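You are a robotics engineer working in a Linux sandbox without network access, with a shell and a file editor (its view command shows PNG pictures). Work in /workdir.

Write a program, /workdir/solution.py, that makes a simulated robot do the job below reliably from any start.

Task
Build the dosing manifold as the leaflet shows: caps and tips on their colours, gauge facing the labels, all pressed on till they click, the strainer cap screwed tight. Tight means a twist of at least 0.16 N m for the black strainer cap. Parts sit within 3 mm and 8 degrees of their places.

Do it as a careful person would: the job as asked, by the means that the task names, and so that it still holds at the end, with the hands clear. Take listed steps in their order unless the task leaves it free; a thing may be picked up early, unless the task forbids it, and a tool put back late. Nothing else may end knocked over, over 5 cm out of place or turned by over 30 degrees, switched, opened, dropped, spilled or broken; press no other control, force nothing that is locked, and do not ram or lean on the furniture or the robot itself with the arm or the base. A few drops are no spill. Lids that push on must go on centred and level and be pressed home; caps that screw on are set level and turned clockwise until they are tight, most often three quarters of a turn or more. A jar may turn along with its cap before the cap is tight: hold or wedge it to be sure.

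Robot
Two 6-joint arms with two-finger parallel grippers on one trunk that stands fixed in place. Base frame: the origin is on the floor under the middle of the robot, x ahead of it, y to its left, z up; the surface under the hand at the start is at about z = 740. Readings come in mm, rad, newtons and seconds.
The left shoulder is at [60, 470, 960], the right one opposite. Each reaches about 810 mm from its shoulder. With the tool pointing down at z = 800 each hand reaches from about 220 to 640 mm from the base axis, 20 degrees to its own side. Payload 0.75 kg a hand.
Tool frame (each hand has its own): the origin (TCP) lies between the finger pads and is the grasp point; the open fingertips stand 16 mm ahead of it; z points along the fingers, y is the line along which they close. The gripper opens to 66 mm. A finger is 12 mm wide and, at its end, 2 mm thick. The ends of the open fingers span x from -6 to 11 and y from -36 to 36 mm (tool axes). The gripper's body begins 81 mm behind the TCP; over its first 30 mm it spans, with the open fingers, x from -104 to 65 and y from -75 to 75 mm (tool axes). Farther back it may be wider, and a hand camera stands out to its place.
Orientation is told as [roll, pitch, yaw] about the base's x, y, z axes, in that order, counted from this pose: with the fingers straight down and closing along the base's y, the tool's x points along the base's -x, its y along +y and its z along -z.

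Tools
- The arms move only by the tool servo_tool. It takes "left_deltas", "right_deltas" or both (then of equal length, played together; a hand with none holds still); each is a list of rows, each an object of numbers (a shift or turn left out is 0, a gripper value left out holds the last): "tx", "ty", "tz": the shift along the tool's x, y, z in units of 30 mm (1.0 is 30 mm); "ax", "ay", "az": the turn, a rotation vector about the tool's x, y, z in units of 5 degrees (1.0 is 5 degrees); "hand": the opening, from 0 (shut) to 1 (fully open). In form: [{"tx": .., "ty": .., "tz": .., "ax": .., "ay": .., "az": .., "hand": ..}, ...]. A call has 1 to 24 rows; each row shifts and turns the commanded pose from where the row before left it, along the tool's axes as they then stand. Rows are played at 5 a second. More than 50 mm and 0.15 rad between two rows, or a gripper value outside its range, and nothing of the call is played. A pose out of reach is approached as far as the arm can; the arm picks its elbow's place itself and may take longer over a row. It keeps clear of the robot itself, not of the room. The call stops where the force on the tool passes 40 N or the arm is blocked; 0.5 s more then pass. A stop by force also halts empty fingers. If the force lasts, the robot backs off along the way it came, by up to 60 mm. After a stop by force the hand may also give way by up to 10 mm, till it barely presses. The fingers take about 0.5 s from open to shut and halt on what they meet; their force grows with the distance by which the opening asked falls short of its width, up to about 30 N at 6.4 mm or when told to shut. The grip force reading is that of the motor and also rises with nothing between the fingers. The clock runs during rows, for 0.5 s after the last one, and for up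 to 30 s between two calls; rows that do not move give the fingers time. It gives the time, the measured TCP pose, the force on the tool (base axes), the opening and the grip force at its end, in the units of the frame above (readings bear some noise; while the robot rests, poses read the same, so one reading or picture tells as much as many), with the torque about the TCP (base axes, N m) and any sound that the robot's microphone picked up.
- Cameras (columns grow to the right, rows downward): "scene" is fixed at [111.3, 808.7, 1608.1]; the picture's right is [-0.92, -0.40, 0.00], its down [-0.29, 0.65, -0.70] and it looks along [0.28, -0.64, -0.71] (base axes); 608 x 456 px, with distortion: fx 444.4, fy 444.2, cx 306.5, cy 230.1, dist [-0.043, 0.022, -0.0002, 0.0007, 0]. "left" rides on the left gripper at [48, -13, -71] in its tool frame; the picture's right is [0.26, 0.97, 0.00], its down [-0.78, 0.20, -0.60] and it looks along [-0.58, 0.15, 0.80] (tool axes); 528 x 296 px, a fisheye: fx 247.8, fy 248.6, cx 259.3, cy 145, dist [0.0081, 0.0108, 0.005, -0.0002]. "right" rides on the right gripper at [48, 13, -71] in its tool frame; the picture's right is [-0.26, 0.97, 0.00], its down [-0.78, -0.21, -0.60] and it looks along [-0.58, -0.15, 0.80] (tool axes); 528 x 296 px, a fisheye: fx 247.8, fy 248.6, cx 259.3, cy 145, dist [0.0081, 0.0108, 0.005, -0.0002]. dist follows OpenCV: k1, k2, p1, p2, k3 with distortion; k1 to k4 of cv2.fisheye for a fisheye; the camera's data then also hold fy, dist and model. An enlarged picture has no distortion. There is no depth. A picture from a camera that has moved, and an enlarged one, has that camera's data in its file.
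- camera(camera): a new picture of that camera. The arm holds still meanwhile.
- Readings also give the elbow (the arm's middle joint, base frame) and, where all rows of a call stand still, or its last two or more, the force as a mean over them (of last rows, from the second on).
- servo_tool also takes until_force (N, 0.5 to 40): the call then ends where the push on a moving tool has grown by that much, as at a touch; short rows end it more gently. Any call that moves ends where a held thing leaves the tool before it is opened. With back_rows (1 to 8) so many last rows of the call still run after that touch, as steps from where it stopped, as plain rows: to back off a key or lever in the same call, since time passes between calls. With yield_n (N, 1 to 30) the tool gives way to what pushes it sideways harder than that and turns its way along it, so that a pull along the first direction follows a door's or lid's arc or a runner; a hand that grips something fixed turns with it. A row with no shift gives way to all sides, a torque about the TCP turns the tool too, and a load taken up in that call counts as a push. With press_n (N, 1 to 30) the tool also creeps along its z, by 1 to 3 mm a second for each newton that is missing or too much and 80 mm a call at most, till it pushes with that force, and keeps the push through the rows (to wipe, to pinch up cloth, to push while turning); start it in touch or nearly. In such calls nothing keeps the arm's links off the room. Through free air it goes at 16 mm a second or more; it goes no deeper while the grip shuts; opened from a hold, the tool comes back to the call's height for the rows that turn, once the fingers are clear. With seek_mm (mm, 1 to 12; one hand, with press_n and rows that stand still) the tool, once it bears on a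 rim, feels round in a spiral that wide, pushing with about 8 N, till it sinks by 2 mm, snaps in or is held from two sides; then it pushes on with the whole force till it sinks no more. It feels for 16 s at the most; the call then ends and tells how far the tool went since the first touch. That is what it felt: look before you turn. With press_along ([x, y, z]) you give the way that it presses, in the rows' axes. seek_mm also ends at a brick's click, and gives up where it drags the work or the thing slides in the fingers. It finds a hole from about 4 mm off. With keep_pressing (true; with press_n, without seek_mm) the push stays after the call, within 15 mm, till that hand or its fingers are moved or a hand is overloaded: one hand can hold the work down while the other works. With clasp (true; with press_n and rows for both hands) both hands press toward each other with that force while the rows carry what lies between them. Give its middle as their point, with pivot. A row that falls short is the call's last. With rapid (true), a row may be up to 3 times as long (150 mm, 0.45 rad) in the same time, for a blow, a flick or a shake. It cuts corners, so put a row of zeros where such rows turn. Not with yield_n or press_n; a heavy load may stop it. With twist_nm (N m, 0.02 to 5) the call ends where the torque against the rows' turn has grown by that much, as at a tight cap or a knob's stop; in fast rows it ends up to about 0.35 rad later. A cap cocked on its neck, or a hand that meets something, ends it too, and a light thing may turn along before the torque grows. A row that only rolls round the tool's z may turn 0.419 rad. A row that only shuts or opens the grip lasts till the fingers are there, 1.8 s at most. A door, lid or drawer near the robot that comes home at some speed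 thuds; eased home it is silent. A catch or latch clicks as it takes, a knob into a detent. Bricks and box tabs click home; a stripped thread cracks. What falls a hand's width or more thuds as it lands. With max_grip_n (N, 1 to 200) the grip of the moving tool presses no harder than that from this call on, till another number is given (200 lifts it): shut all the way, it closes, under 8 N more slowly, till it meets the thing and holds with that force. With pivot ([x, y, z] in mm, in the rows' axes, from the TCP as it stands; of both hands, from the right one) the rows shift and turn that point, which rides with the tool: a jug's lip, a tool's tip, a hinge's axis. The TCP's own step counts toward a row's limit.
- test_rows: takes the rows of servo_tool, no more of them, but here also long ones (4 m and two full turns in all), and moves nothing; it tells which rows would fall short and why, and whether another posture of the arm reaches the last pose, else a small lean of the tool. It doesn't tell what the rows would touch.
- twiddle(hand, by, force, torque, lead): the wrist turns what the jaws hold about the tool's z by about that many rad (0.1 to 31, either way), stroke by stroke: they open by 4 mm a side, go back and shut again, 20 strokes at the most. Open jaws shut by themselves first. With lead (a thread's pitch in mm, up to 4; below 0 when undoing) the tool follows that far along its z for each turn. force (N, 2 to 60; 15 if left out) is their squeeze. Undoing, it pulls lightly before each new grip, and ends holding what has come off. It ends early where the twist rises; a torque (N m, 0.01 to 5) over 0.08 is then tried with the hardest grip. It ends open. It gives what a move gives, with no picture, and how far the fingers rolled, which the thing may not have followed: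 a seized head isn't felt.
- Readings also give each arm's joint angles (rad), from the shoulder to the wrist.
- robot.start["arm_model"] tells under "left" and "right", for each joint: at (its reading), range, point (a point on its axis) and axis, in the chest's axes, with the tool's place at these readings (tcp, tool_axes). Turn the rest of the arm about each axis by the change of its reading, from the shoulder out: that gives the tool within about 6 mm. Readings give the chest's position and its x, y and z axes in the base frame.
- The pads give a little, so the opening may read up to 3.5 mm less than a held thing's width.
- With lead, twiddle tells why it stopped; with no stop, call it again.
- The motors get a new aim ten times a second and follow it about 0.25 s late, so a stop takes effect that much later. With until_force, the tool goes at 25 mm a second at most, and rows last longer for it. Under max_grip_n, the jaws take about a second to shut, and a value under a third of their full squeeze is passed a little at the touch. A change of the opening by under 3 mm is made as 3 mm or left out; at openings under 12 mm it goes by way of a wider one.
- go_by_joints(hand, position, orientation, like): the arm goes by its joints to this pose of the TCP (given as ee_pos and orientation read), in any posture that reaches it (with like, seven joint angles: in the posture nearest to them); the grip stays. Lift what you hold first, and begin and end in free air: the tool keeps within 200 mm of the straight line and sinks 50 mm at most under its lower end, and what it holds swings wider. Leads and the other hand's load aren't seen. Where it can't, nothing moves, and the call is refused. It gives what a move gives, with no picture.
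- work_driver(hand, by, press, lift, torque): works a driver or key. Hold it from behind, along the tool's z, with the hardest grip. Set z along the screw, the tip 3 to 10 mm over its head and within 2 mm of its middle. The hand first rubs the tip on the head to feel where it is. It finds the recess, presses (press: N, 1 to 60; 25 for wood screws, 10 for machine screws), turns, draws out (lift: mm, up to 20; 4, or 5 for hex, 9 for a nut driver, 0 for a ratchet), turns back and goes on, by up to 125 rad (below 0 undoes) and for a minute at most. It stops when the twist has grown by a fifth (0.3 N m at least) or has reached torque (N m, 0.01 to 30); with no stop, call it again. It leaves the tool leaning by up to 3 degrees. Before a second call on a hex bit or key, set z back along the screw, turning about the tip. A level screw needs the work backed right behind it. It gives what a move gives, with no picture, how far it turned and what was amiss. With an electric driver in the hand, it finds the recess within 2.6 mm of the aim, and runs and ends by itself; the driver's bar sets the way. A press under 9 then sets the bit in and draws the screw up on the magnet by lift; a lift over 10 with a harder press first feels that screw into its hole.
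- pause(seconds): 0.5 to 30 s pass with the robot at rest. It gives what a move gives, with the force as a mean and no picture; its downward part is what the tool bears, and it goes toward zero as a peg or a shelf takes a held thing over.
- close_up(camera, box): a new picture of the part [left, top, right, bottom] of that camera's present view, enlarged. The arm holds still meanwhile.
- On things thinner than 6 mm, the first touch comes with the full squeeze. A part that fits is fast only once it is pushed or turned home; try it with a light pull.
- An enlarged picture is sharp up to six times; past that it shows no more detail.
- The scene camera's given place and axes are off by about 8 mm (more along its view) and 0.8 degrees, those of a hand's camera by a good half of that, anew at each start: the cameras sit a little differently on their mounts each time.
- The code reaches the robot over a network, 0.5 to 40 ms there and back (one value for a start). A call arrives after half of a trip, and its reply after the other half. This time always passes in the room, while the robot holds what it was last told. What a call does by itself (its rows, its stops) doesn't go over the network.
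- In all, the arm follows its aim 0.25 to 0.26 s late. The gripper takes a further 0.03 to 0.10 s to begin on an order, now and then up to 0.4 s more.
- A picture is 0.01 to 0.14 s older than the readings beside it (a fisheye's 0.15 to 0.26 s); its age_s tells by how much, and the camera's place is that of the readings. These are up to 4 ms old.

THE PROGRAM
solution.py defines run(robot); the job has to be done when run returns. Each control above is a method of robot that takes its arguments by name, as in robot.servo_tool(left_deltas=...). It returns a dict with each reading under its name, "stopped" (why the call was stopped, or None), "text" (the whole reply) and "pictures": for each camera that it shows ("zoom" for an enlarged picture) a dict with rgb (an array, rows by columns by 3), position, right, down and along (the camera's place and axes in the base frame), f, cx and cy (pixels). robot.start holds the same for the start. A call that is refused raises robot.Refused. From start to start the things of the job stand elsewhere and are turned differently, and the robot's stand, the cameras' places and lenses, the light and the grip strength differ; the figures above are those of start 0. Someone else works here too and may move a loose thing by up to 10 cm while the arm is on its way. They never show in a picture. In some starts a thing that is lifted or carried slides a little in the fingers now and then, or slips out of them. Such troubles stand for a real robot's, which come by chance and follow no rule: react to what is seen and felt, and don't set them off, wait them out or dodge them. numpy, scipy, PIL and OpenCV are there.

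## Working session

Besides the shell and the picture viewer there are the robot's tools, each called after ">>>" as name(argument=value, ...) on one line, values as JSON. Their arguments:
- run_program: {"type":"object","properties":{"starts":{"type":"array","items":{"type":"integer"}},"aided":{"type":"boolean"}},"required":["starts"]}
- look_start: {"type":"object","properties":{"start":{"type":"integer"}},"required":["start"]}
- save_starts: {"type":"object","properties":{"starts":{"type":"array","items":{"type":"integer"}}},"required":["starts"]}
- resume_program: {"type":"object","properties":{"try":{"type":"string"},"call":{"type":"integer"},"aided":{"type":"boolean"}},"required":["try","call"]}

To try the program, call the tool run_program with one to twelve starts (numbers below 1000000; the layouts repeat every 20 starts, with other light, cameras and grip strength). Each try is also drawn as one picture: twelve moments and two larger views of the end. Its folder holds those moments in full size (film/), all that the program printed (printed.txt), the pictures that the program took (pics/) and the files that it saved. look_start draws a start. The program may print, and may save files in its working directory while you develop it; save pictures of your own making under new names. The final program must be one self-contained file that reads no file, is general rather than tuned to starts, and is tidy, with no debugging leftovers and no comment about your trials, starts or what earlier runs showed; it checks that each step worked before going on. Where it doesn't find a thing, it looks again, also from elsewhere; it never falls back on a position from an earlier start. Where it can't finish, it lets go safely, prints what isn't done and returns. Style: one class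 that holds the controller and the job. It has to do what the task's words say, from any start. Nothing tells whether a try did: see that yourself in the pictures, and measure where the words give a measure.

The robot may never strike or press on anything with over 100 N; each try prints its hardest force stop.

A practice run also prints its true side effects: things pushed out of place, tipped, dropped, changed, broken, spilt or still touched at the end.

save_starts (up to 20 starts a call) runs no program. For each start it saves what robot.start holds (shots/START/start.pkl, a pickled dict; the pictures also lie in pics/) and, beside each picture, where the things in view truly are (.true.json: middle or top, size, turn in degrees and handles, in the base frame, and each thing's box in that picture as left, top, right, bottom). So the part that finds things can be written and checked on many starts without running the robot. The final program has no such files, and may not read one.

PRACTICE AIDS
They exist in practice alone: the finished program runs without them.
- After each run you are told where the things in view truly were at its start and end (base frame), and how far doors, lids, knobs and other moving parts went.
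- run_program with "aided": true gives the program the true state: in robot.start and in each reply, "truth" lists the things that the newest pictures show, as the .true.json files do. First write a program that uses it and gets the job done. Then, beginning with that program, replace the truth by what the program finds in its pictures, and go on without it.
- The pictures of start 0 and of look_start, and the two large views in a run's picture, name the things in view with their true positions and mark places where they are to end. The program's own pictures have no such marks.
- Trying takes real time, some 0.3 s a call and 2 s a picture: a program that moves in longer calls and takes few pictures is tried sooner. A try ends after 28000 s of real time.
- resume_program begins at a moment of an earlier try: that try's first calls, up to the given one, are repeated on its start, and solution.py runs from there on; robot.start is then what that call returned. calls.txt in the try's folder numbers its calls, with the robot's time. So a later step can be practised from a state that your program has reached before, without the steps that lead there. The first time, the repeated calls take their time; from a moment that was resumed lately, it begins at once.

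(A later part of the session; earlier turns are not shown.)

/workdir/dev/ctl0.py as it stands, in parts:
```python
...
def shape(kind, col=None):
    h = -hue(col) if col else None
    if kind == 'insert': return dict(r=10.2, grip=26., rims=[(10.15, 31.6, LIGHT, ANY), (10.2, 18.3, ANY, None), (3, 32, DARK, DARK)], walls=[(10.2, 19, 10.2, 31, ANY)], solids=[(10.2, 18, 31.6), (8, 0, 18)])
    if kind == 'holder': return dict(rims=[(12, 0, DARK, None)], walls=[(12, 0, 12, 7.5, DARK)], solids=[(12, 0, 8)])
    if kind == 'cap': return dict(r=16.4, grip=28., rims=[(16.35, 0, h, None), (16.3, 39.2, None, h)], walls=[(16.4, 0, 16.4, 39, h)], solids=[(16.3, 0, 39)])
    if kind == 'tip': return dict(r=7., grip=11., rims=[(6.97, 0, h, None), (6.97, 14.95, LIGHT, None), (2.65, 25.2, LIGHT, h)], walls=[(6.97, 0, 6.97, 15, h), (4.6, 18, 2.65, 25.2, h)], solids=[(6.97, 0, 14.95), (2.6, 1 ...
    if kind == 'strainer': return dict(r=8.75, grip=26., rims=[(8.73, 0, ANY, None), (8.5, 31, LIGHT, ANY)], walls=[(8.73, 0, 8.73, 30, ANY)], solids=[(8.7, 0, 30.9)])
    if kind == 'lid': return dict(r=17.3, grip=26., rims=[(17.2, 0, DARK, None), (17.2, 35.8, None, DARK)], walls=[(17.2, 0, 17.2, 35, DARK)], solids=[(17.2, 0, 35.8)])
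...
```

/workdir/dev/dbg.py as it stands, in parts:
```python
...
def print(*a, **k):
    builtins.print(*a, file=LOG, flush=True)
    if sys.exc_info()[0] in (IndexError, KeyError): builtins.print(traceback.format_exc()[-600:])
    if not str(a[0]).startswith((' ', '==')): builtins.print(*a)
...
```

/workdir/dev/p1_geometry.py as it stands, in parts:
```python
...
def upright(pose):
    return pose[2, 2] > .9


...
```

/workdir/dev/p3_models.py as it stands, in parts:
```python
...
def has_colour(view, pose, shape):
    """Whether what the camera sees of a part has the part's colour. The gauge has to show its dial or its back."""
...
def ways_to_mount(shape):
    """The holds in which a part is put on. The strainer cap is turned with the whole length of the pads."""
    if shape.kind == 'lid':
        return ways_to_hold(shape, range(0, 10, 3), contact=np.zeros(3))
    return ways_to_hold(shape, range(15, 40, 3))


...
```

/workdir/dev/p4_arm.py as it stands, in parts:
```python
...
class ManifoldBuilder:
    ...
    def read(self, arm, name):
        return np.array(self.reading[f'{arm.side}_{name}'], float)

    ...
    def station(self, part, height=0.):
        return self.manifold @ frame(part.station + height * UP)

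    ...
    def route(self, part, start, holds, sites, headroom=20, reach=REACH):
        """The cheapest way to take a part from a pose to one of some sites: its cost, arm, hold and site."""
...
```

```bash
cd /workdir/dev; cat p4_arm.py
```

```text
# ---------------------------------------------------------------- the job

FAST, SLOW, CREEP = 36., 6., 2.5                                  # mm in a row
STIFFNESS = np.array([55., 250., 250., 11., 80., 12.])            # N m / rad of each joint
REACH, FULL_REACH = 592., 598.                                    # mm from shoulder to wrist
STAND = np.array([170., 826.])                                    # mm of x and z: the edge of the robot's stand
LOWEST_LIFT = 1.215                                               # rad of the shoulder
WIDE_BOX, GAP_BOX = [110, 0, 406, 296], [172, 0, 348, 176]
TOUCH = 14.                                                       # N
BENCH, HIGH, BESIDE = 745., 1170., 450.                           # mm of z, z and y
LOOKOUTS = [(530, -150), (530, -320), (530, 20), (530, 190)]
MIDWAY = 350.                                                     # mm of x that both hands reach with ease
OPEN = 66.
SPINS = np.array([frame(rotation=turn(angle * UP)) for angle in np.radians(range(0, 360, 6))])
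THREAD_LEAD, STROKE, FIRM_TWIST = 2., 2.6, .3                     # mm in a turn, rad, N m


class ManifoldBuilder:
    """Holds the arms' controller, what has been seen of the kit, and the steps of the job."""

    def __init__(self, robot):
        self.robot = robot
        self.reading = robot.start
        self.arms = [self.new_arm('left', 1), self.new_arm('right', -1)]
        self.parts = kit()
        self.manifold = None
        self.holders = []
        self.spots = []
        self.clicked = False

    def new_arm(self, side, sign):
        arm = Record(side=side, sign=sign, shoulder=np.array(self.reading['chest position']) + [60, sign * 470, 0],
                     part=None, hold=None, source=None, site=None, drift=20.,
                     lens=self.reading['pictures'][side], camera_error=np.eye(4),
                     offsets=np.zeros(6), shift=np.zeros(3), doubt=np.diag([.03 ** 2] * 6 + [15. ** 2] * 3))
        arm.command = self.read_pose(arm)
        arm.camera = inverse(arm.command) @ camera_pose(arm.lens)
        return arm

    # ------------------------------------------------------------ where an arm is, and moving it

    def read(self, arm, name):
        return np.array(self.reading[f'{arm.side}_{name}'], float)

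    def read_pose(self, arm):
        rotation = Rotation.from_euler('xyz', self.read(arm, 'orientation')).as_matrix()
        return frame(self.read(arm, 'ee_pos'), rotation @ FINGERS_DOWN)

    def joints(self, arm):
        return backward(self.read_pose(arm), arm.shoulder)

    def tool(self, arm):
        """Where the tool truly is, by the readings and the errors seen so far."""
        return forward(self.joints(arm) + arm.offsets, arm.shoulder + arm.shift)[0]

    def solve(self, arm, tool):
        """The joint readings at which the tool truly has this pose."""
        return backward(tool, arm.shoulder + arm.shift) - arm.offsets

    def calibrate(self, arm, seen):
        """Kalman update of the joints' offsets and the arm's shift from a tool pose that was seen."""
        arm.doubt += np.diag([.003 ** 2] * 6 + [1.] * 3)
        for _ in range(3):
            tool, jacobian = forward(self.joints(arm) + arm.offsets, arm.shoulder + arm.shift)
            slopes = np.c_[jacobian, np.eye(6, 3)]
            noise = np.diag([.05 ** 2] * 3 + [.0005 ** 2] * 3)
            gain = arm.doubt @ slopes.T @ np.linalg.inv(slopes @ arm.doubt @ slopes.T + noise)
            step = gain @ np.r_[seen[:3, 3] - tool[:3, 3], turn_vector(seen[:3, :3] @ tool[:3, :3].T)]
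            arm.offsets, arm.shift = arm.offsets + step[:6], arm.shift + step[6:]
        arm.doubt -= gain @ slopes @ arm.doubt

    def holding_command(self, arm):
        """The command that just bears the arm's weight where it is, as it stands after a stop."""
        joints = self.joints(arm)
        return forward(joints + trailing(joints)[0], arm.shoulder)[0]

    def call(self, control, **arguments):
        """Uses one of the robot's controls, keeps its readings and listens for a click."""
        self.reading = control(**arguments)
        self.clicked |= 'heard: snap' in self.reading['text']

    def emptied(self, arm):
        return arm.part is not None and self.read(arm, 'width') < .5 * arm.part.shape.radius

    def play(self, arm, commands, opening=None, **options):
        """Leads the commanded pose through some poses, then sets the fingers. Returns False after a stop."""
        rows, poses = [], [arm.command]
        for goal in commands + 3 * commands[-1:]:
            whole = inverse(poses[-1]) @ goal
            for left in range(int(max(norm(whole[:3, 3]), 340 * norm(turn_vector(whole[:3, :3]))) / 48) + 1, 0, -1):
                poses.append(between(poses[-1], goal, 1 / left))
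                step = inverse(poses[-2]) @ poses[-1]
                values = np.r_[step[:3, 3] / 30, np.degrees(turn_vector(step[:3, :3])) / 5].round(6)
                rows.append(dict(zip(('tx', 'ty', 'tz', 'ax', 'ay', 'az'), values.tolist())))
        if opening is not None:
            rows[-4]['hand'] = float(min(opening / OPEN, 1))
        for first in range(0, len(rows), 24):
            self.call(self.robot.servo_tool, **{f'{arm.side}_deltas': rows[first:first + 24]}, **options)
            arm.command = poses[min(first + 24, len(rows))]
            short = 'would meet the robot' in self.reading['text']
            if short or self.reading['stopped']:
                arm.command, arm.drift = self.holding_command(arm), 20.
            if self.emptied(arm):
                raise RuntimeError('it slipped out of the fingers')
            if short:
                raise RuntimeError(f'the {arm.side} arm stopped short of the robot itself')
            if self.reading['stopped']:
                return False
        return True

    def move(self, arm, *poses, step=FAST, push=None, **options):
        """Moves the tool straight through true poses, leading each joint by its sag and friction.

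        With push (N, downward) the tool is taken to be in touch with something; 0 relaxes it.
        """
        joints, start = self.joints(arm), self.tool(arm)
        ways, commands = np.zeros(6), []
        for end in poses:
            length = max(norm(end[:3, 3] - start[:3, 3]), 250 * norm(turn_vector(start[:3, :3].T @ end[:3, :3])), 1e-6)
            gone = 0
            while gone < length:
                gone = min(length, gone + min(step, 4 + 2 * gone, 2.5 + .55 * (length - gone)))
                goal = self.solve(arm, between(start, end, gone / length))
                ways, joints = np.where(abs(goal - joints) > 1e-5, np.sign(goal - joints), ways), goal
                sag, friction = trailing(goal)
                if push is not None:
                    jacobian = forward(goal, arm.shoulder)[1]
                    sag = sag - push * jacobian[2] / 1000 / STIFFNESS
                    ways = np.clip(np.linalg.solve(jacobian, [0, 0, -3000, 0, 0, 0]), -1, 1) * (push > 0)
                commands.append(forward(goal + sag + ways * friction, arm.shoulder)[0])
            start, arm.drift = end, arm.drift + .03 + (length / 120) ** 2
        done = self.play(arm, commands, **options)
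        if push is None:
            if not done:
                raise RuntimeError(f'the {arm.side} arm was stopped: {self.reading["stopped"]}')
            # Each row is aimed with some noise, so a miss is only partly put down to the command.
            arm.drift /= 1 + arm.drift
            implied = forward(self.joints(arm) + sag + ways * friction, arm.shoulder)[0]
            arm.command = between(arm.command, implied, arm.drift)

    def home_in(self, arm, goal, tolerance, point=PINCH, tries=5):
        """Repeats a fine move until a point of the tool is within so many mm of its aim, sideways and in height."""
        for _ in range(tries):
            miss = moved(self.tool(arm), point) - moved(goal, point)
            if norm(miss[:2]) < tolerance[0] and abs(miss[2]) < tolerance[1]:
                return
            self.move(arm, goal, step=SLOW)

    def grip(self, arm, opening):
        self.play(arm, [arm.command], opening)
        self.call(self.robot.pause, seconds=.5)

    # ------------------------------------------------------------ looking

    def look(self, arm, centre=None, radius=None, box=WIDE_BOX):
        """A view from a hand's camera, enlarged round a point if one is given, with the fingers masked."""
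        tool = self.tool(arm)
        if centre is not None:
            camera = Record(lens=arm.lens, pose=tool @ arm.camera_error @ arm.camera)
            half = int(np.clip(arm.lens['f'] * radius / norm(centre - camera.pose[:3, 3]), 40, 148))
            u, v = np.clip(pixels(camera, centre), half, np.array(arm.lens['rgb'].shape[1::-1]) - half).astype(int)
            box = [int(edge) for edge in (u - half, v - half, u + half, v + half)]
        picture = self.robot.close_up(camera=arm.side, box=box)['pictures']['zoom']
        view = make_view(picture, tool @ arm.camera_error @ inverse(self.read_pose(arm)) @ camera_pose(picture))
        return blocked_by(view, *finger_hulls(tool, self.read(arm, 'width')))

    def find_camera_error(self, arm):
        """Finds how the camera sits on the hand from the fingers in its picture."""
        view, tool = self.look(arm), self.tool(arm)
        view.blocked[:] = 0
        model = finger_model(self.read(arm, 'width'))
        pose = search(view, [shifted(tool, depth * view.pose[:3, 2]) for depth in range(-12, 13, 3)], model, 13, .6)
        pose, quality, _ = fit([view], pose, model, [5, 5, 5, .006, .006, .006], 1.2)
        if quality > .7:
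            arm.camera_error = inverse(pose) @ tool @ arm.camera_error
        return quality > .7

    def register(self, arm, views, focus=np.zeros(3), rough=False):
        """Ties the arm, and its views, to the manifold as these views show it."""
        seen = views
        if arm.part:
            seen = [blocked_by(view, *part_hulls(arm.part.shape, self.tool(arm) @ arm.hold)) for view in views]
        pose = fit_manifold(seen, self.manifold, [part for part in self.parts if part.state in ('set', 'home')],
                            focus, rough)
        if pose is None:
            return False
        correction = self.manifold @ inverse(pose)
        self.calibrate(arm, correction @ self.tool(arm))
        for view in views:
            view.pose = correction @ view.pose
        return True

    def see_resting(self, view, part, reach=8.):
        """Refines where a loose part rests and, if it fell, which end is which. Returns whether it is there."""
        shape, pose, fits = part.shape, part.pose, []
        plumb = turned_about(moved(pose, shape.grip * UP), np.cross(pose[:3, 2], UP)) @ pose
        guesses = [(plumb, .01)] if upright(pose) else []
        if part.fallen:
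            guesses += [(pose, .15)] + [(pose @ turned_about(shape.height / 2 * UP, [0, np.pi, 0]), .15)] * shape.round
        for pose, tilt in guesses:
            sight = unit(pose[:3, 3] - view.pose[:3, 3])
            pose = search(view, [shifted(pose, depth * sight) for depth in (-reach / 2, 0, reach / 2)],
                          part_model(shape, pose, shape.holder), reach, .8)
            pose, quality, count = fit_part(view, pose, shape, shape.holder, 5, tilt, 1.2 + 6 * tilt)
            fits.append((quality * (count > 30) - .04 * len(fits), pose))
        quality, pose = best_first(fits)[0]
        there = quality > .5 and (upright(pose) or has_colour(view, pose, shape))
        if there:
            part.pose = pose
        return there

    def see_held(self, arm, view):
        """Refines how the part sits between the fingers. Returns whether it was made out."""
        shape, tool = arm.part.shape, self.tool(arm)
        best, quality, _ = fit_part(view, tool @ arm.hold, shape, None, 3, .06, 1)
        needed = quality + .1
        for swing in np.radians([0, -10, 10, -20, 20] if quality < .8 else []):
            pose = turned_about(moved(tool, PINCH), swing * tool[:3, 1]) @ tool @ arm.hold
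            pose = search(view, [shifted(pose, depth * view.pose[:3, 2]) for depth in (-4, 0, 4)],
                          part_model(shape, pose), 10, .8)
            pose, share, _ = fit_part(view, pose, shape, None, 3, .06, 1)
            if share > needed:
                best, quality, needed = pose, share, share
        if quality > .45:
            arm.hold = inverse(tool) @ best
        return quality > .45

    # ------------------------------------------------------------ planning

    def station(self, part, height=0.):
        return self.manifold @ frame(part.station + height * UP)

    def obstacles(self, part):
        """All that stands about but the part and its own fitting, as rows of x, y, radius and top."""
        fixed = [(x, y, radius, top) for x, y, _, _, solids in fittings() for radius, _, top in solids
                 if part is None or norm(part.station[:2] - [x, y]) > 1]
        rows = self.holders + [(*moved(self.manifold, [x, y, 0])[:2], radius, self.manifold[2, 3] + top)
                               for x, y, radius, top in fixed + [INLET_NUT]]
        for other in self.parts:
            beneath = part is not None and other.state == 'home' and norm(other.station - part.station) < 1
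            if other is not part and other.pose is not None and not beneath:
                x, y, z = middle(other.shape, other.pose)
                radius, half, slant = other.shape.radius, other.shape.height / 2, norm(other.pose[:2, 2])
                rows.append((x, y, max(radius, np.hypot(radius, half) * slant),
                             z + half * abs(other.pose[2, 2]) + radius * slant))
        return np.array(rows)

    def clearance(self, arm, tool, opening, obstacles):
        spheres = hand_spheres(opening, arm.camera[:3, 3])
        points, radii = moved(tool, spheres[:, :3]), spheres[:, 3]
        local = moved(inverse(self.manifold), points)
        beside = np.c_[norm(points[:, None, :2] - obstacles[:, :2]) - obstacles[:, 2],
                       (abs(local[:, :2]) - BLOCK_HALF_SIZE).max(1)]
        above = np.c_[points[:, 2:] - obstacles[:, 3], local[:, 2]]
        gaps = np.hypot(np.maximum(beside, 0), np.maximum(above, 0)) + np.minimum(np.maximum(beside, above), 0)
        return min((gaps - radii[:, None]).min(), (local[:, 2] + BLOCK_HEIGHT - radii)[radii > 0].min())

    def meets_stand(self, arm, joints):
        """Whether the hand comes too near the robot's own stand at these joint angles, or on its way there."""
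        spheres = np.vstack([hand_spheres(48, arm.camera[:3, 3]), (0, 0, -175, 52)])
        points = moved(forward(joints, arm.shoulder)[0], [spheres[:, :3] - back * UP for back in (0, 30, 60)])
        return (norm(np.maximum(points[..., ::2] - STAND, 0)) < spheres[:, 3] + 14).any()

    def stretch(self, arm, tool):
        return norm(moved(tool, [0, 0, -WRIST]) - arm.shoulder - arm.shift)

    def bearing(self, arm, point):
        return np.degrees(np.arctan2(*(point - arm.shoulder - arm.shift)[1::-1]))

    def stance(self, arm, part, at, hold, headroom, reach=REACH):
        """The cost of the best tool pose that has the part, so held, at a pose, and that tool pose or None."""
        shape, obstacles, best = part.shape, None, (np.inf, None)
        spins = SPINS if shape.round else SPINS[:1]
        poses = at @ spins @ inverse(hold)
        headings = np.degrees(np.arctan2(-poses[:, 0, 1], poses[:, 1, 1]))
        asides = abs((headings - self.bearing(arm, at[:3, 3]) + 180) % 360 - 180)
        costs = .03 * asides + .1 * np.maximum(asides - 60, 0) + 20 * abs(poses[:, 2, 1]) * shape.round
        for k in np.argsort(costs):
            pose, cost = poses[k], costs[k]
            if cost > best[0] or asides[k] > 115 or pose[2, 2] > -.35 or shape.round and abs(pose[2, 1]) > .25:
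                continue
            joints = self.solve(arm, pose)
            stretch = max(self.stretch(arm, pose), self.stretch(arm, raised(pose, headroom)))
            awkward = joints[1] > LOWEST_LIFT or joints[4] > 2.1 or joints[4] * np.cos(joints[3]) < .25
            if awkward or not 220 < stretch < reach or self.meets_stand(arm, joints):
                continue
            obstacles = self.obstacles(part) if obstacles is None else obstacles
            gap = self.clearance(arm, pose, 2 * shape.radius + 10, obstacles)
            cost += max(0, 10 - gap) + .1 * max(0, stretch - REACH + 20, 400 * (joints[1] - LOWEST_LIFT) + 20)
            if gap > (1 if reach <= REACH else 0) and cost < best[0]:
                best = (cost, pose)
        return best

    def reach_for(self, arm, part, at, hold, headroom):
        """The tool pose of the best stance."""
        tool = self.stance(arm, part, at, hold, headroom, FULL_REACH)[1]
        if tool is None:
            raise RuntimeError('the hand cannot get there')
        return tool

    def route(self, part, start, holds, sites, headroom=20, reach=REACH):
        """The cheapest way to take a part from a pose to one of some sites: its cost, arm, hold and site."""
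        best = (np.inf, None, None, None)
        for cost, hold in holds:
            for arm in self.arms:
                taking = cost + (self.stance(arm, part, start, hold, 20)[0] if cost < best[0] else 0)
                for extra, site in sites:
                    if taking + extra < best[0]:
                        total = taking + extra + self.stance(arm, part, site, hold, headroom, reach)[0]
                        best = (total, arm, hold, site) if total < best[0] else best
        return best

    # ------------------------------------------------------------ getting about

    def lowest(self, arm, tool):
        """The height of the lowest point of the hand and of what it holds."""
        spheres = hand_spheres(self.read(arm, 'width'), arm.camera[:3, 3])
        height = (moved(tool, spheres[:, :3])[:, 2] - spheres[:, 3]).min()
        return min(height, (tool @ arm.hold)[2, 3]) if arm.part else height

    def overhead(self, arm, tool):
        """A pose above this one, clear of everything that stands about and within reach."""
        top = BENCH + 150 if self.manifold is None else self.obstacles(arm.part)[:, 3].max()
        pose = raised(tool, max(0, top + 30 - self.lowest(arm, tool)))
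        inward = unit((arm.shoulder - pose[:3, 3]) * [1, 1, 0])
        return shifted(pose, max(0, self.stretch(arm, pose) - FULL_REACH + 4) * inward)

    def travel(self, arm, goal, opening=None):
        """Takes the hand over everything to a pose, with the other arm out of the way."""
        for other in self.arms:
            if other is not arm:
                self.park(other)
        here, above = self.overhead(arm, self.tool(arm)), self.overhead(arm, goal)
        detour = [self.rest_pose(arm)] * int(norm(turn_vector(here[:3, :3].T @ above[:3, :3])) > 1.5)
        self.move(arm, here, *detour, above, opening=opening)
        if not np.allclose(above, goal):
            self.move(arm, goal, step=15)

    def rest_pose(self, arm):
        return frame(arm.shoulder + [240, -arm.sign * 170, -10], leaning(-arm.sign * 35, 0))

    def park(self, arm):
        if norm(self.tool(arm)[:3, 3] - self.rest_pose(arm)[:3, 3]) > 60:
            self.move(arm, self.overhead(arm, self.tool(arm)), self.rest_pose(arm))

    def wake(self, arm):
        """Brings an arm to its rest pose. From beside the bench it feels its way up or in, past what stands there."""
        rest = self.rest_pose(arm)
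        for axis, goal in 6 * [(2, HIGH), (1, arm.sign * (BESIDE - 30))]:
            tool = self.tool(arm)
            if abs(tool[1, 3]) > BESIDE and tool[2, 3] < HIGH - 10:
                tool[axis, 3] = goal
                with suppress(RuntimeError):
                    self.move(arm, tool, step=SLOW, until_force=TOUCH)
        self.move(arm, frame([*rest[:2, 3], max(self.tool(arm)[2, 3], 1050)], FINGERS_DOWN), rest, opening=OPEN)

    def vantage(self, arm, point, distance):
        """A tool pose from which the camera sees a point in the gap between the fingers, or None."""
        camera = arm.camera_error @ arm.camera
        target = moved(camera, distance * unit(np.array([0, -.25, 1])))
        for share in np.linspace(.2, 1.6, 8):
            axes = leaning(min(share, 1) * self.bearing(arm, point), 12 * share ** 2)
            tool = frame(point - axes @ target, axes)
            if 270 < self.stretch(arm, tool) < REACH:
                return tool
        return None

    def look_over(self, arm, point, distance):
        """Takes the open hand to where it overlooks a point. Returns whether it got there."""
        tool = self.vantage(arm, point, distance)
        if tool is not None:
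            self.travel(arm, tool, OPEN)
        return tool is not None

    def arm_over(self, point, distance=330.):
        """Has the nearer hand that can get there overlook a point. Returns its arm, or None."""
        arms = sorted(self.arms, key=lambda arm: norm(point - arm.shoulder))
        return next((arm for arm in arms if self.look_over(arm, point, distance)), None)

    def find_manifold(self):
        """Finds the manifold, which sets the world frame, and ties both arms to it."""
        for point in LOOKOUTS:
            arm = self.arm_over(np.array([*point, BENCH]))
            if arm:
                view = self.look(arm)
                pose = spot_manifold(view, BENCH + BLOCK_HEIGHT)
                pose = None if pose is None else fit_manifold([view], pose, [], np.zeros(3), True)
                if pose is not None:
                    pose = turned_about(moved(self.tool(arm), -WRIST * UP), np.cross(pose[:3, 2], UP)) @ pose
                    self.manifold = levelled(pose)
                    return all(self.tie_to_manifold(each) for each in sorted(self.arms, key=lambda a: a is not arm))
        return False

    def tie_to_manifold(self, arm):
        """A hand's look at the manifold that shows how far off its readings are."""
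        for aside, distance in ((30, 230), (70, 280), (0, 330)):
            point = self.manifold[:3, 3] + [0, arm.sign * aside, 0]
            if self.look_over(arm, point, distance) and self.register(arm, [self.look(arm)], rough=True):
                return True
        return False
```

```bash
cd /workdir/dev; cat p5_job.py p6_run.py
```

```text
    # ------------------------------------------------------------ keeping track of the loose parts

    def floor(self):
        return self.manifold[2, 3] - BLOCK_HEIGHT

    def loose(self):
        return [part for part in self.parts if part.state == 'loose']

    def lose(self, part, place, fallen):
        """Notes that a part has to be looked for again, beginning at some place."""
        part.state, part.pose, part.last, part.fast = 'loose', None, place, False
        for other in self.parts:
            other.fallen |= fallen and other.shape is part.shape

    def doubt(self, part):
        """Notes that a part could not be taken where it seemed to be."""
        place = middle(part.shape, part.pose)
        part.shape.misses.append(place)
        self.lose(part, place if part.last is None else part.last, False)

    def sightings(self, view, part):
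        """Pairs of quality and pose for what looks like the part, on the bench or, if it fell, on the manifold."""
        corners = [[x, y, z] for x in (-1, 1) for y in (-1, 1) for z in (-BLOCK_HEIGHT, 10)]
        view = blocked_by(view, *(hull for other in self.parts if other.state in ('set', 'home')
                                  for hull in part_hulls(other.shape, other.pose)))
        beside = view if part.fallen else blocked_by(view, moved(self.manifold, corners * np.r_[BLOCK_HALF_SIZE, 1]))
        found = []
        for height in (0, BLOCK_HEIGHT)[:1 + part.fallen]:
            for quality, pose in detect(beside, part.shape, self.floor() + height, part.fallen):
                place = moved(inverse(self.manifold), middle(part.shape, pose))
                in_reach = pose[0, 3] > STAND[0] and min(norm(pose[:3, 3] - arm.shoulder) for arm in self.arms) < 780
                if in_reach and (abs(place[:2]) < BLOCK_HALF_SIZE).all() == (height > 0):
                    found.append((quality, pose))
        return found

    def take_stock(self, view, parts):
        """Notes where a view shows these loose parts. Alike parts are dealt out in the order of their places."""
        for sought in {id(part.shape): part for part in parts}.values():
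            shape = sought.shape
            alike = [part for part in self.loose() if part.shape is shape]
            others = [part for part in self.parts if part.shape is not shape and part.pose is not None]
            found = [(quality, pose) for quality, pose in self.sightings(view, sought)
                     if all(other.quality < quality or norm(middle(other.shape, other.pose) - middle(shape, pose))
                            > other.shape.radius for other in others)]
            for part in alike:
                if part.pose is not None:
                    ends = pixels(view, moved(part.pose, [0 * UP, shape.height * UP]))
                    found.append((part.quality * (.8 if in_sight(view, ends, 40).all() else 1), part.pose))
            found = distinct(found, shape)[:len(alike)]
            found.sort(key=lambda entry: -entry[1][:3, 3] @ self.manifold[:3, 1])
            for part, (quality, pose) in zip(alike, found + [(0., None)] * len(alike)):
                part.quality, part.pose = quality, pose

    def survey(self, point, parts):
        """Looks over a point of the bench for some loose parts. Returns the wide view, or None."""
        arm = self.arm_over(np.r_[point[:2], self.floor()])
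        if arm is None:
            return None
        views = [self.look(arm), self.look(arm, box=GAP_BOX)]
        self.register(arm, views)
        self.take_stock(views[1], parts)
        return views[0]

    def confirm(self, part):
        """Looks from closer by whether a part lies where it seemed to."""
        arm = self.arm_over(middle(part.shape, part.pose), 230)
        if arm:
            self.register(arm, [self.look(arm)])
        if not (arm and self.see_resting(self.look_at(arm, part.shape, part.pose, 12), part, 12)):
            self.doubt(part)

    def locate(self, part):
        """Searches for a part whose place is not known: where it was last, then all over the bench, then lying."""
        near = [] if part.last is None else list(part.last[:2] + [[0, 0], [0, 90], [0, -90], [-90, 0], [70, 0]])
        everywhere = [(x, y) for x in (420, 590, 270) for y in range(-400, 301, 140)]
        for points in (near + LOOKOUTS, near + everywhere):
            for point in points:
                self.survey(point, [other for other in self.loose()
                                    if other is part or other.pose is None and not other.fallen])
                for other in self.loose():
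                    if other.shape is part.shape and other.pose is not None and not upright(other.pose):
                        self.confirm(other)
                if part.pose is not None:
                    return
            self.lose(part, part.last, True)
        raise LookupError('it was not found')

    def find_spots(self):
        """Finds a row of bare, even spots before the manifold, on which a part can be set down and taken anew."""
        patch, self.spots = grid(30, 2, np.eye(2, 3)), []
        for stretch in ((-240, -180, -120), (-80, -40, 0, 40, 80), (120, 180, 240)):
            view = self.survey(np.array([MIDWAY, np.mean(stretch)]), [])
            for y in stretch if view else ():
                for spot in np.array([MIDWAY, y, self.floor()]) + np.outer([0, -20, 20, -40, -60], [1, 0, 0]):
                    spots = pixels(view, spot + patch).reshape(31, 31, 2)
                    logs = cv2.GaussianBlur(opponent(sample(view.rgb, spots)), (0, 0), 1)
                    if in_sight(view, spots).all() and max(norm(np.diff(logs, axis=k)).max() for k in (0, 1)) < .06:
                        self.spots.append(frame(spot, self.manifold[:3, :3]))
                        break

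    def sites(self, part, weight, tilts=(0,)):
        """Costs and poses of a part on the spots that nothing stands close to, the cheapest midway between the arms."""
        shape, obstacles = part.shape, self.obstacles(part)
        sites = [(weight * abs(spot[1, 3]) + .05 * abs(heading), spot @ resting(shape, heading, tilt))
                 for spot in self.spots if (norm(obstacles[:, :2] - spot[:2, 3]) - obstacles[:, 2]).min() > 60
                 for tilt in tilts for heading in (range(-180, 180, 30) if tilt or not shape.round else [0])]
        return cheapest_first(sites)

    def plan(self, part):
        """The arm, the hold and the site of a part's next move.

        It goes onto the manifold if one hand can do that with ease, else it is stood between the arms.
        One that lies so that it can't be stood up is first laid down another way.
        """
        shape, standing = part.shape, upright(part.pose)
        holds, sites = ways_to_shift(shape, part.pose), self.sites(part, .5 if standing else .05)
        if standing:
            reach = FULL_REACH if shape.kind == 'lid' else REACH - 4
            cost, arm, hold, _ = self.route(part, part.pose, ways_to_mount(shape), [(0, self.station(part, shape.seat))],
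                                            shape.clear - shape.seat + 5, reach)
            if arm and (cost < 9 or not sites or norm((part.pose - sites[0][1])[:2, 3]) < 60):
                return arm, hold, self.station(part)
        _, arm, hold, site = self.route(part, part.pose, holds, sites)
        if arm is None and not standing and self.route(part, part.pose, holds, [(0, part.pose)])[1]:
            lying = [(self.route(part, raised(site, -BOARD), ways_to_hold(shape, UPRIGHTING), sites)[0], site)
                     for _, site in self.sites(part, 0, shape.lies) if abs(site[1, 3]) > 150]
            _, arm, hold, site = self.route(part, part.pose, holds, cheapest_first(lying))
        if arm is None:
            self.doubt(part)
            raise RuntimeError('no hand can get at it')
        return arm, hold, site

    # ------------------------------------------------------------ taking up and setting down

    def look_at(self, arm, shape, pose, margin=0.):
        return self.look(arm, middle(shape, pose), .6 * shape.height + 12 + margin)

    def take_hold(self, arm, part, hold):
        """Closes a hand on a resting part. Returns False, with nothing touched, if things don't stand as planned."""
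        shape, planned = part.shape, part.pose
        opening = 2 * shape.radius + 14
        goal = raised(self.reach_for(arm, part, planned, hold, 20), 0 if upright(planned) else 2.5)
        self.travel(arm, goal @ frame(-60 * UP), opening)
        self.take_stock(self.look(arm), [other for other in self.loose() if not other.fallen and (
            other.pose is None or norm(other.pose[:3, 3] - planned[:3, 3]) < 170)])
        if part.pose is None or norm(part.pose[:3, 3] - planned[:3, 3]) > 15:
            return False
        grasp, part.pose = inverse(planned) @ goal, planned
        for back in (60, 18, 0, 0, 0):
            if back == 18:
                self.move(arm, part.pose @ grasp @ frame(-back * UP), step=SLOW)
            elif back == 0:
                self.home_in(arm, part.pose @ grasp, (1, .8))
            if not self.see_resting(self.look_at(arm, shape, part.pose, back / 5), part, 5 + back / 8):
                self.doubt(part)
            if part.pose is None or part.pose[:3, 2] @ planned[:3, 2] < .95 or (
                    back == 60 and self.clearance(arm, part.pose @ grasp, opening - 4, self.obstacles(part)) < -1):
                self.move(arm, self.tool(arm) @ frame((back - 61) * UP), step=SLOW)
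                return False
            miss = abs(moved(part.pose @ grasp, PINCH) - moved(self.tool(arm), PINCH)).max()
            if miss < 1.2:
                break
        if miss > 4:
            raise RuntimeError('the fingers did not get round it')
        arm.part, arm.hold = part, inverse(self.tool(arm)) @ part.pose
        arm.site = arm.source = part.pose
        part.state, part.pose = 'held', None
        self.grip(arm, 0)
        return True

    def lift(self, arm):
        self.move(arm, raised(self.tool(arm), 25), step=SLOW)
        self.see_held(arm, self.look_at(arm, arm.part.shape, self.tool(arm) @ arm.hold))

    def foot(self, arm):
        """How far the held part's foot is off its site."""
        return (self.tool(arm) @ arm.hold - arm.site)[:3, 3]

    def aim(self, arm, height):
        """The tool pose that has the held part as its site is, but higher. A round part keeps its spin."""
        off = inverse(arm.site) @ self.tool(arm) @ arm.hold
        spin = np.arctan2(off[1, 0] - off[0, 1], off[0, 0] + off[1, 1]) * (arm.part is None or arm.part.shape.round)
        return raised(arm.site, height) @ frame(rotation=turn(spin * UP)) @ inverse(arm.hold)

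    def carry(self, arm, site, lowest, highest):
        """Brings the held part over a site, in a stance that serves from one height down to another."""
        arm.site = site
        tool = self.reach_for(arm, arm.part, raised(site, lowest), arm.hold, highest - lowest)
        self.travel(arm, raised(tool, highest - lowest + 2) @ frame(-18 * UP))

    def lower(self, arm, by, push):
        """Aims the held part lower, straight over its site. Returns how far it sank."""
        height = self.foot(arm)[2]
        self.move(arm, self.aim(arm, height - by), step=CREEP, push=push)
        return height - self.foot(arm)[2]

    def let_go(self, arm, state):
        self.move(arm, self.tool(arm), step=SLOW, push=0)
        part, arm.part = arm.part, None
        part.state, part.pose, part.quality = state, self.tool(arm) @ arm.hold, 1.
        self.grip(arm, 2 * part.shape.radius + 10)
        self.move(arm, raised(self.tool(arm), 12), step=SLOW)

    def put_down(self, arm, site):
        """Sets the held part down on a bare spot, feeling for the surface."""
        part = arm.part
        self.carry(arm, site, 0, 10)
        self.see_held(arm, self.look_at(arm, part.shape, self.tool(arm) @ arm.hold))
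        self.move(arm, self.aim(arm, 4), step=SLOW)
        for _ in range(10):
            if self.lower(arm, 4, .5) < 1:
                break
        self.let_go(arm, 'loose')
        if not self.see_resting(self.look_at(arm, part.shape, part.pose), part):
            self.lose(part, site[:3, 3], True)

    # ------------------------------------------------------------ mounting

    def sight(self, arm, free=True):
        """Looks at the held part over its place. While it hangs free, its hold is checked too."""
        part = arm.part
        low, high = arm.site[:3, 3], moved(self.tool(arm) @ arm.hold, part.shape.height * UP)
        close, wide = self.look(arm, (low + high) / 2, .45 * norm(high - low) + 14), self.look(arm)
        if free and not self.see_held(arm, close):
            raise RuntimeError('it was not made out between the fingers')
        if not self.register(arm, [wide, close], part.station + 10 * UP):
            raise RuntimeError('the manifold was not made out')
        pinch = moved(inverse(arm.hold), PINCH)
        if free and (norm(pinch[:2]) > 5.5 or pinch[2] > part.shape.grip + 6):
            raise RuntimeError('it slid too far in the fingers')
        if self.stretch(arm, self.aim(arm, part.shape.clear)) > FULL_REACH + 1:
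            raise RuntimeError('the hand cannot get there with it so held')

    def enter(self, arm):
        """Lowers the held part until it is past the rim of its fitting."""
        shape = arm.part.shape
        for _ in range(4):
            self.move(arm, self.aim(arm, shape.clear + 3), step=SLOW)
            for _ in range(3):
                self.sight(arm)
                if norm(self.foot(arm)[:2]) < .8:
                    break
                self.home_in(arm, self.aim(arm, shape.clear + 3), (.5, 1.5), arm.hold[:3, 3], 3)
            self.move(arm, self.aim(arm, shape.inside + 2), step=CREEP, push=.5)
            for push in (2, 4, 6, 8):
                self.lower(arm, 3, push)
                if self.entered(arm):
                    return
            self.sight(arm, False)
            self.move(arm, raised(self.tool(arm), max(5, shape.inside - self.foot(arm)[2] + 8)), step=CREEP)
        raise RuntimeError('it did not go onto its fitting')

    def entered(self, arm):
        foot = (self.tool(arm) @ arm.hold - self.station(arm.part))[:3, 3]
        return norm(foot[:2]) < 4 and foot[2] < arm.part.shape.inside

    def press(self, arm, shape):
        """Presses a part ever harder until it clicks, meets the bottom or slides. Returns whether it clicked."""
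        for push in range(4, 37, 4):
            for _ in range(6):
                if self.clicked or self.foot(arm)[2] < shape.seat - 2.5:
                    return self.clicked
                sank = self.lower(arm, 3, push)
                if sank < 1.2:
                    break
            if shape.male and push >= 20 and sank < .4 and self.foot(arm)[2] < shape.seat + 1.5:
                break
        return self.clicked

    def sink(self, arm):
        """Lowers the held part until it rests."""
        for _ in range(8):
            if self.lower(arm, 4, 3) < 1:
                break

    def twist(self, arm):
        """The torque against a clockwise turn of the hand, as a mean while it stands still."""
        self.call(self.robot.pause, seconds=.5)
        return -self.read(arm, 'ft_torque') @ self.tool(arm)[:3, 2]

    def roll(self, arm, degrees, height, push=None):
        """Turns the hand clockwise round the upright through its site."""
        goal = turned_about(arm.site[:3, 3], -np.radians(degrees) * UP) @ self.aim(arm, height)
        self.move(arm, goal, step=45, push=push)

    def grip_afresh(self, arm, height):
        """Opens the hand, turns it back to the beginning of a stroke and closes it again."""
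        self.roll(arm, 0, self.foot(arm)[2], 0)
        self.grip(arm, 2 * arm.part.shape.radius + 10)
        self.roll(arm, -np.degrees(self.joints(arm)[5] + STROKE / 2), height)
        self.home_in(arm, self.aim(arm, height), (.7, 1), np.zeros(3), 3)
        self.grip(arm, 0)

    def screw(self, arm):
        """Turns the held cap, stroke by stroke, until it is tight in two grips running. Returns whether it is."""
        self.sink(arm)
        top, turned, wary, strained, firm = self.foot(arm)[2], 0., 0, 0, False
        while turned < 5:
            before = self.joints(arm)[5]
            self.roll(arm, 5 if wary else 18, self.foot(arm)[2] - 2, 4)
            turned += max(self.joints(arm)[5] - before, .03) / (2 * np.pi)
            twist = self.twist(arm)
            wary = 5 if twist > FIRM_TWIST / 2 else max(wary - 1, 0)
            strained = strained + 1 if twist > .75 * FIRM_TWIST else 0
            tight = twist > FIRM_TWIST or strained > 5
            if tight and firm:
                return True
            firm = tight or firm and wary > 0
            if tight or self.joints(arm)[5] > STROKE / 2:
                self.grip_afresh(arm, top - THREAD_LEAD * min(turned, 3.5))
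                strained = 0
        return False

    def inspect(self, arm, part):
        """Looks how a part sits on its fitting, and notes whether it is home, merely set on or gone."""
        shape, seat = part.shape, self.station(part, part.shape.seat)
        views = [self.look(arm), self.look_at(arm, shape, seat, 8)]
        if not self.register(arm, views, part.station):
            raise RuntimeError('the manifold was not made out')
        part.pose, quality = fit_mounted(views[1], seat, shape)
        seated = part.pose[2, 3] - seat[2, 3] < (1.5 if shape.male or shape.kind == 'lid' else 2.5)
        if quality < .4:
            self.lose(part, seat[:3, 3], True)
        elif not shape.round and angle_between(part.pose[:3, 0], seat[:3, 0]) > 6:
            part.state, part.fast = 'loose', False
        elif seated and (part.fast or shape.male):
            part.state = 'home'
        elif shape.kind == 'strainer':
            part.state = 'loose'

    def fit_on(self, arm):
        """Brings the held part onto its fitting, makes it fast there and lets go."""
        part, shape = arm.part, arm.part.shape
        self.carry(arm, self.station(part), shape.seat, shape.clear + 5)
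        self.sight(arm)
        self.move(arm, self.aim(arm, shape.clear + 8), step=SLOW)
        self.clicked = False
        self.enter(arm)
        if shape.kind == 'strainer':
            self.sink(arm)
        else:
            part.fast = self.screw(arm) if shape.kind == 'lid' else self.press(arm, shape)
        self.let_go(arm, 'set')
        self.inspect(arm, part)

    def finish(self, part):
        """Makes a part fast that was left on its fitting: with the fingertips from above or, the cap, in a new grip."""
        shape, screwed = part.shape, part.shape.kind == 'lid'
        part.pose = self.station(part, shape.seat + 3)
        holds = ways_to_mount(shape) if screwed else ways_to_hold(shape, range(9, 46, 3), shape.height, FINGERTIP)
        _, arm, hold, _ = self.route(part, part.pose, holds, [(0, part.pose)])
        if arm is None:
            raise LookupError('no hand can get at it')
        tool = self.reach_for(arm, part, part.pose, hold, 20)
        self.travel(arm, raised(tool, 5) @ frame(-40 * UP), 2 * shape.radius + 14)
        self.inspect(arm, part)
        if part.state != 'set':
            return
        if screwed:
            if self.take_hold(arm, part, hold):
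                arm.site = self.station(part)
                part.fast = self.screw(arm)
                self.let_go(arm, 'set')
                self.inspect(arm, part)
            return
        arm.hold, arm.site = hold, self.station(part)
        above = part.pose[2, 3] - arm.site[2, 3] + 5
        self.move(arm, self.aim(arm, above), step=SLOW, opening=0 if shape.kind == 'tip' else 9)
        self.register(arm, [self.look(arm)], part.station)
        self.home_in(arm, self.aim(arm, above), (.6, 1.5), FINGERTIP)
        self.clicked = False
        part.fast = self.press(arm, shape)
        self.move(arm, raised(self.tool(arm), 15), step=SLOW)
        self.grip(arm, 2 * shape.radius + 14)
        self.inspect(arm, part)

    # ------------------------------------------------------------ the job as a whole

    def advance(self, part):
        """Takes a part one move nearer its place. Returns whether it is home."""
        if part.state == 'set':
            self.finish(part)
        elif part.pose is None:
            self.locate(part)
        elif part.state == 'loose':
            arm, hold, site = self.plan(part)
            if self.take_hold(arm, part, hold):
                self.lift(arm)
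                if np.allclose(site, self.station(part)):
                    self.fit_on(arm)
                else:
                    self.put_down(arm, site)
        return part.state == 'home'

    def recover(self):
        """Leaves both hands empty after a setback."""
        for arm in self.arms:
            part = arm.part
            if part is None:
                continue
            self.call(self.robot.pause, seconds=1)
            pose = self.tool(arm) @ arm.hold
            if self.emptied(arm):
                arm.part = None
                self.lose(part, pose[:3, 3], True)
                if norm((pose - self.station(part))[:2, 3]) < 12:
                    part.state, part.pose = 'set', self.station(part, part.shape.seat)
            elif self.entered(arm):
                self.let_go(arm, 'set')
            else:
                self.move(arm, raised(self.tool(arm), 25), step=SLOW)
                sites = self.sites(part, .2, (0, *part.shape.lies)) + [(200, arm.source)]
                self.put_down(arm, cheapest_first([
                    (cost + 100 * (not upright(site)) + self.stance(arm, part, site, arm.hold, 10, FULL_REACH)[0], site)
                    for cost, site in sites])[0][1])

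    def prepare(self):
        """Readies the arms and finds the manifold and the parts. Returns whether the manifold was found."""
        self.manifold = None
        for arm in self.arms:
            self.wake(arm)
            self.find_camera_error(arm)
        if not self.find_manifold():
            return False
        for point in LOOKOUTS:
            self.survey(point, self.loose())
        self.holders = [(*part.pose[:2, 3], part.shape.holder[0], self.floor() + part.shape.holder[1])
                        for part in self.parts if part.shape.holder and part.pose is not None]
        self.find_spots()
        return True

    def withdraw(self):
        for arm in self.arms:
            self.park(arm)
        return True

    def persist(self, what, tries, step, *arguments):
        """Repeats a step, recovering from each setback, until it succeeds. Returns whether it did."""
        for _ in range(tries):
            try:
                self.recover()
                if step(*arguments):
                    return True
            except (RuntimeError, ValueError, self.robot.Refused) as setback:
                print(f'Setback with the {what}: {setback}.')
            except LookupError as reason:
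                print(f'Leaving the {what}: {reason}.')
                break
        return False

    def build(self):
        """Mounts the parts in order, goes over what is left once more, and tells what isn't done."""
        if self.persist('first look round', 3, self.prepare):
            for k, part in 2 * list(enumerate(self.parts)):
                beneath = [other for other in self.parts[:k] if (other.station == part.station).all()]
                if part.state != 'home' and all(other.state == 'home' for other in beneath):
                    part.shape.misses.clear()
                    self.persist(part.name, 14, self.advance, part)
        self.persist('arms', 4, self.withdraw)
        undone = [part.name for part in self.parts if part.state != 'home']
        print(f'Not done: {", ".join(undone)}.' if undone else 'The manifold is built.')


def run(robot):
    ManifoldBuilder(robot).build()
```

```bash
cd /workdir/dev; python - <<'E'
import re
s=open('p4_arm.py').read()
s=s.replace("there = quality > .5 and (upright(pose) or has_colour(view, pose, shape))","there = quality > .75 or quality > .5 and (upright(pose) or has_colour(view, pose, shape))")
open('p4_arm.py','w').write(s)
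s=open('p5_job.py').read()
s=s.replace("""            cost, arm, hold, _ = self.route(part, part.pose, ways_to_mount(shape), [(0, self.station(part, shape.seat))],
                                            shape.clear - shape.seat + 5, reach)
""","""            seat, headroom = self.station(part, shape.seat), shape.clear - shape.seat + 5
            cost, arm, hold, _ = self.route(part, part.pose, ways_to_mount(shape), [(0, seat)], headroom, reach)
""")
open('p5_job.py','w').write(s)
E
./mk.sh p1_geometry.py p2_vision.py p3_models.py p4_arm.py p5_job.py p6_run.py; awk 'length>120{print FILENAME": "FNR": "length}' ../solution.py; python -m pyflakes ../solution.py 2>&1 | head; python - <<'E'
import re,ast
s=open('/workdir/solution.py').read()
t=ast.parse(s)
names=set()
for n in ast.walk(t):
    if isinstance(n,(ast.FunctionDef,ast.ClassDef)): names.add(n.name)
for n in t.body:
    if isinstance(n,ast.Assign):
        for x in ast.walk(n.targets[0]):
            if isinstance(x,ast.Name): names.add(x.id)
for n in sorted(names):
    if len(re.findall(r'\b'+n+r'\b',s))<2: print('unused',n)
E
cat dbg.py; wc -l ../solution.py
```

```text
python3.13: No module named pyflakes
unused __init__
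unused run

np.set_printoptions(linewidth=220, suppress=True, precision=1, floatmode='fixed')
import pickle, builtins, zlib, base64, time, copy, sys, traceback
DBG = Record(n=0, calls=0, tag='', heard='', depth=0, part=None, hook=None)
LOG, FITS = open('log.txt', 'w'), open('fits.pkl', 'wb')
def print(*a, **k):
    builtins.print(*a, file=LOG, flush=True)
    if sys.exc_info()[0] in (IndexError, KeyError): builtins.print(traceback.format_exc()[-600:])
    if not str(a[0]).startswith((' ', '==')): builtins.print(*a)
_make_view = make_view
def make_view(picture, pose):
    DBG.n += 1; picture['n'] = DBG.n
    pickle.dump(('pic', DBG.n, {k: v for k, v in picture.items() if k != 'rgb'}, cv2.imencode('.jpg', picture['rgb'][..., ::-1], [1, 96, cv2.IMWRITE_JPEG_SAMPLING_FACTOR, cv2.IMWRITE_JPEG_SAMPLING_FACTOR_444])[1].tobytes(), pose), FITS); FITS.flush()
    return _make_view(picture, pose)
_part_model = part_model
def part_model(shape, *a):
    m = _part_model(shape, *a); m.what = ('part', shape.kind, shape.colour, a); return m
_manifold_model = manifold_model
def manifold_model(mounted=()):
    m = _manifold_model(mounted); m.what = ('manifold', [p.name for p in mounted]); return m
_fit = fit
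def fit(views, pose, model, *a, **k):
    r = _fit(views, pose, model, *a, **k); what = getattr(model, 'what', ('fingers',)); caller = sys._getframe(1).f_code.co_name; caller = sys._getframe(2).f_code.co_name if caller == 'fit_part' else caller
    if caller != 'detect' or r[1] > .5:
        pickle.dump(('fit', caller, what, [(v.lens['n'], v.pose, zlib.compress(v.blocked.tobytes())) for v in views], pose, a, r), FITS); FITS.flush()
    if caller not in ('detect', 'fit_mounted'):
        pv = a[2] if len(a) > 2 else np.zeros(3)
        print('      fit', caller, what[1] if what[0] == 'part' else '', [v.lens['n'] for v in views], 'q %.2f' % r[1], r[2], 'd', moved(r[0], pv) - moved(pose, pv))
    return r
_fit_mounted = fit_mounted
def fit_mounted(view, seat, shape):
    r = _fit_mounted(view, seat, shape); miss = inverse(seat) @ r[0]
    print(' FINAL', DBG.part, '%.2f' % r[1], miss[:3, 3], np.degrees(turn_vector(miss[:3, :3])), view.lens['n']); return r
def odd(text): return [l[:150] for l in text.split('\n') if l and not l.startswith(('left_', 'right_', 'chest', 't:', 'stops so far', 'left joints', 'right joints'))]
def wrap(name):
    def deco(g):
        f = getattr(ManifoldBuilder, name); setattr(ManifoldBuilder, name, lambda self, *a, **k: g(f, self, *a, **k))
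    return deco
def nom(b, pose): return frame([490, -65, 790]) @ inverse(b.manifold) @ pose
@wrap('move')
def _(f, self, arm, *poses, **k):
    d = norm(self.tool(arm)[:3, 3] - poses[-1][:3, 3]); DBG.heard = ''
    try: f(self, arm, *poses, **k)
    finally: print('    move %.0f' % self.reading['t'], arm.side[0], 'd %.0f' % d, 'push %s' % k['push'] if k.get('push') is not None else '', 'err', self.tool(arm)[:3, 3] - poses[-1][:3, 3], 'F', self.read(arm, 'contact_force'), 'w', self.read(arm, 'width'), odd(DBG.heard) or '', self.foot(arm) if (arm.part or 'push' in k) and arm.site is not None and norm(self.foot(arm)[:2]) < 20 else '')
@wrap('sight')
def _(f, self, arm, *a):
    try: f(self, arm, *a)
    finally:
        local = inverse(arm.site) @ self.tool(arm) @ arm.hold
        print('   SIGHT foot', local[:3, 3], 'tilt', np.degrees(local[:2, 2]), 'grip at', moved(inverse(arm.hold), PINCH), 'lean %.1f' % angle_between(arm.hold[:3, 2], -UP), 'stretch %.0f' % self.stretch(arm, self.tool(arm)))
@wrap('twist')
def _(f, self, arm):
    r = f(self, arm); print('  TW %.2f %.3f' % (self.joints(arm)[5], r)); return r
@wrap('plan')
def _(f, self, part):
    t = time.time(); arm, hold, site = r = f(self, part)
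    print('==', part.name, arm.side, 'lean %.0f' % np.degrees(np.arctan2(-hold[0, 2], -hold[2, 2])), middle(part.shape, nom(self, part.pose)), nom(self, site)[:3, 3], 't %.0f' % self.reading['t'], *([] if upright(part.pose) else ['axis', part.pose[:3, 2], '->', site[:3, 2]]), 'cpu %.0f' % (time.time() - t)); return r
@wrap('finish')
def _(f, self, part):
    print('== finish', part.name, 'lean 0'); f(self, part)
@wrap('locate')
def _(f, self, part):
    print('  LOCATE', part.name, part.fallen, part.last); f(self, part); print('  LOCATED', middle(part.shape, nom(self, part.pose)), part.pose[:3, 2], '%.2f' % part.quality, DBG.n)
@wrap('advance')
def _(f, self, part):
    if DBG.part != part.name or part.fallen: checkpoint(self, part.name)
    DBG.part = part.name; return f(self, part)
@wrap('prepare')
def _(f, b):
    r = f(b)
    if r: print(' found', [(p.name[:9], None if p.pose is None else np.rint(nom(b, p.pose)[:3, 3]).astype(int).tolist(), round(float(p.quality), 2)) for p in b.parts], len(b.spots))
    return r
class Counted:
    def __init__(self, robot): self._r = robot; self.start = robot.start; self.Refused = robot.Refused
    def __getattr__(self, name):
        f = getattr(self._r, name)
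        def g(**k):
            DBG.calls += 1; r = f(**k); DBG.heard += r['text'] + '\n' if name != 'close_up' else ''; return r
        return g
@wrap('__init__')
def _(f, self, robot): f(self, Counted(robot))
def checkpoint(b, name):
    state = {k: v for k, v in vars(b).items() if k not in ('robot', 'reading')}
    lenses = [arm.lens for arm in b.arms]
    for arm in b.arms: arm.lens = {**arm.lens, 'rgb': np.zeros((296, 528, 0))}
    open('ck_%04d.pkl' % DBG.calls, 'wb').write(pickle.dumps(state))
    for arm, lens in zip(b.arms, lenses): arm.lens = lens
    print('  CHECKPOINT', DBG.calls, name)
def restore(robot, blob):
    b = ManifoldBuilder.__new__(ManifoldBuilder); vars(b).update(pickle.loads(zlib.decompress(base64.b64decode(blob))))
    b.robot = Counted(robot); b.reading = robot.start if 'left_ee_pos' in robot.start else robot.pause(seconds=.5)
    return b
def nominal(b, sides=('left', 'right')):
    spots = [(615, 205), (615, 140), (615, -270), (615, -335), (450, -275), (450, 145), (450, -350), (450, 220), (525, 220), (525, -350), (525, 150), (525, -280), (625, 60), (625, -65), (625, -185)]
    b.manifold = frame([490, -65, 790]); b.spots = [frame([x, y, 750]) for x in (350, 330, 310) for y in (0, 20, -20, 40, -40)]
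    for part, xy in zip(b.parts, spots): part.pose = frame([*xy, 750]); part.quality = .7
    for arm in b.arms: b.wake(arm); b.find_camera_error(arm)
    for arm in b.arms:
        if arm.side in sides: b.tie_to_manifold(arm)
1589 ../solution.py
```

```bash
cd /workdir/dev; ./mk.sh p1_geometry.py p2_vision.py p3_models.py p4_arm.py p5_job.py dbg.py p6_run.py; python -c "import ast;ast.parse(open('/workdir/solution.py').read())"; mkdir -p bak8; cp p[1-6]_*.py bak8/; df -h /workdir | tail -1; du -sh /workdir; ls /workdir
```

```text
/dev/vda        252G  8.2G   73G  11% /
6.7G	/workdir
dev
pics
runs
sheet.py
shots
solution.py
start0
```

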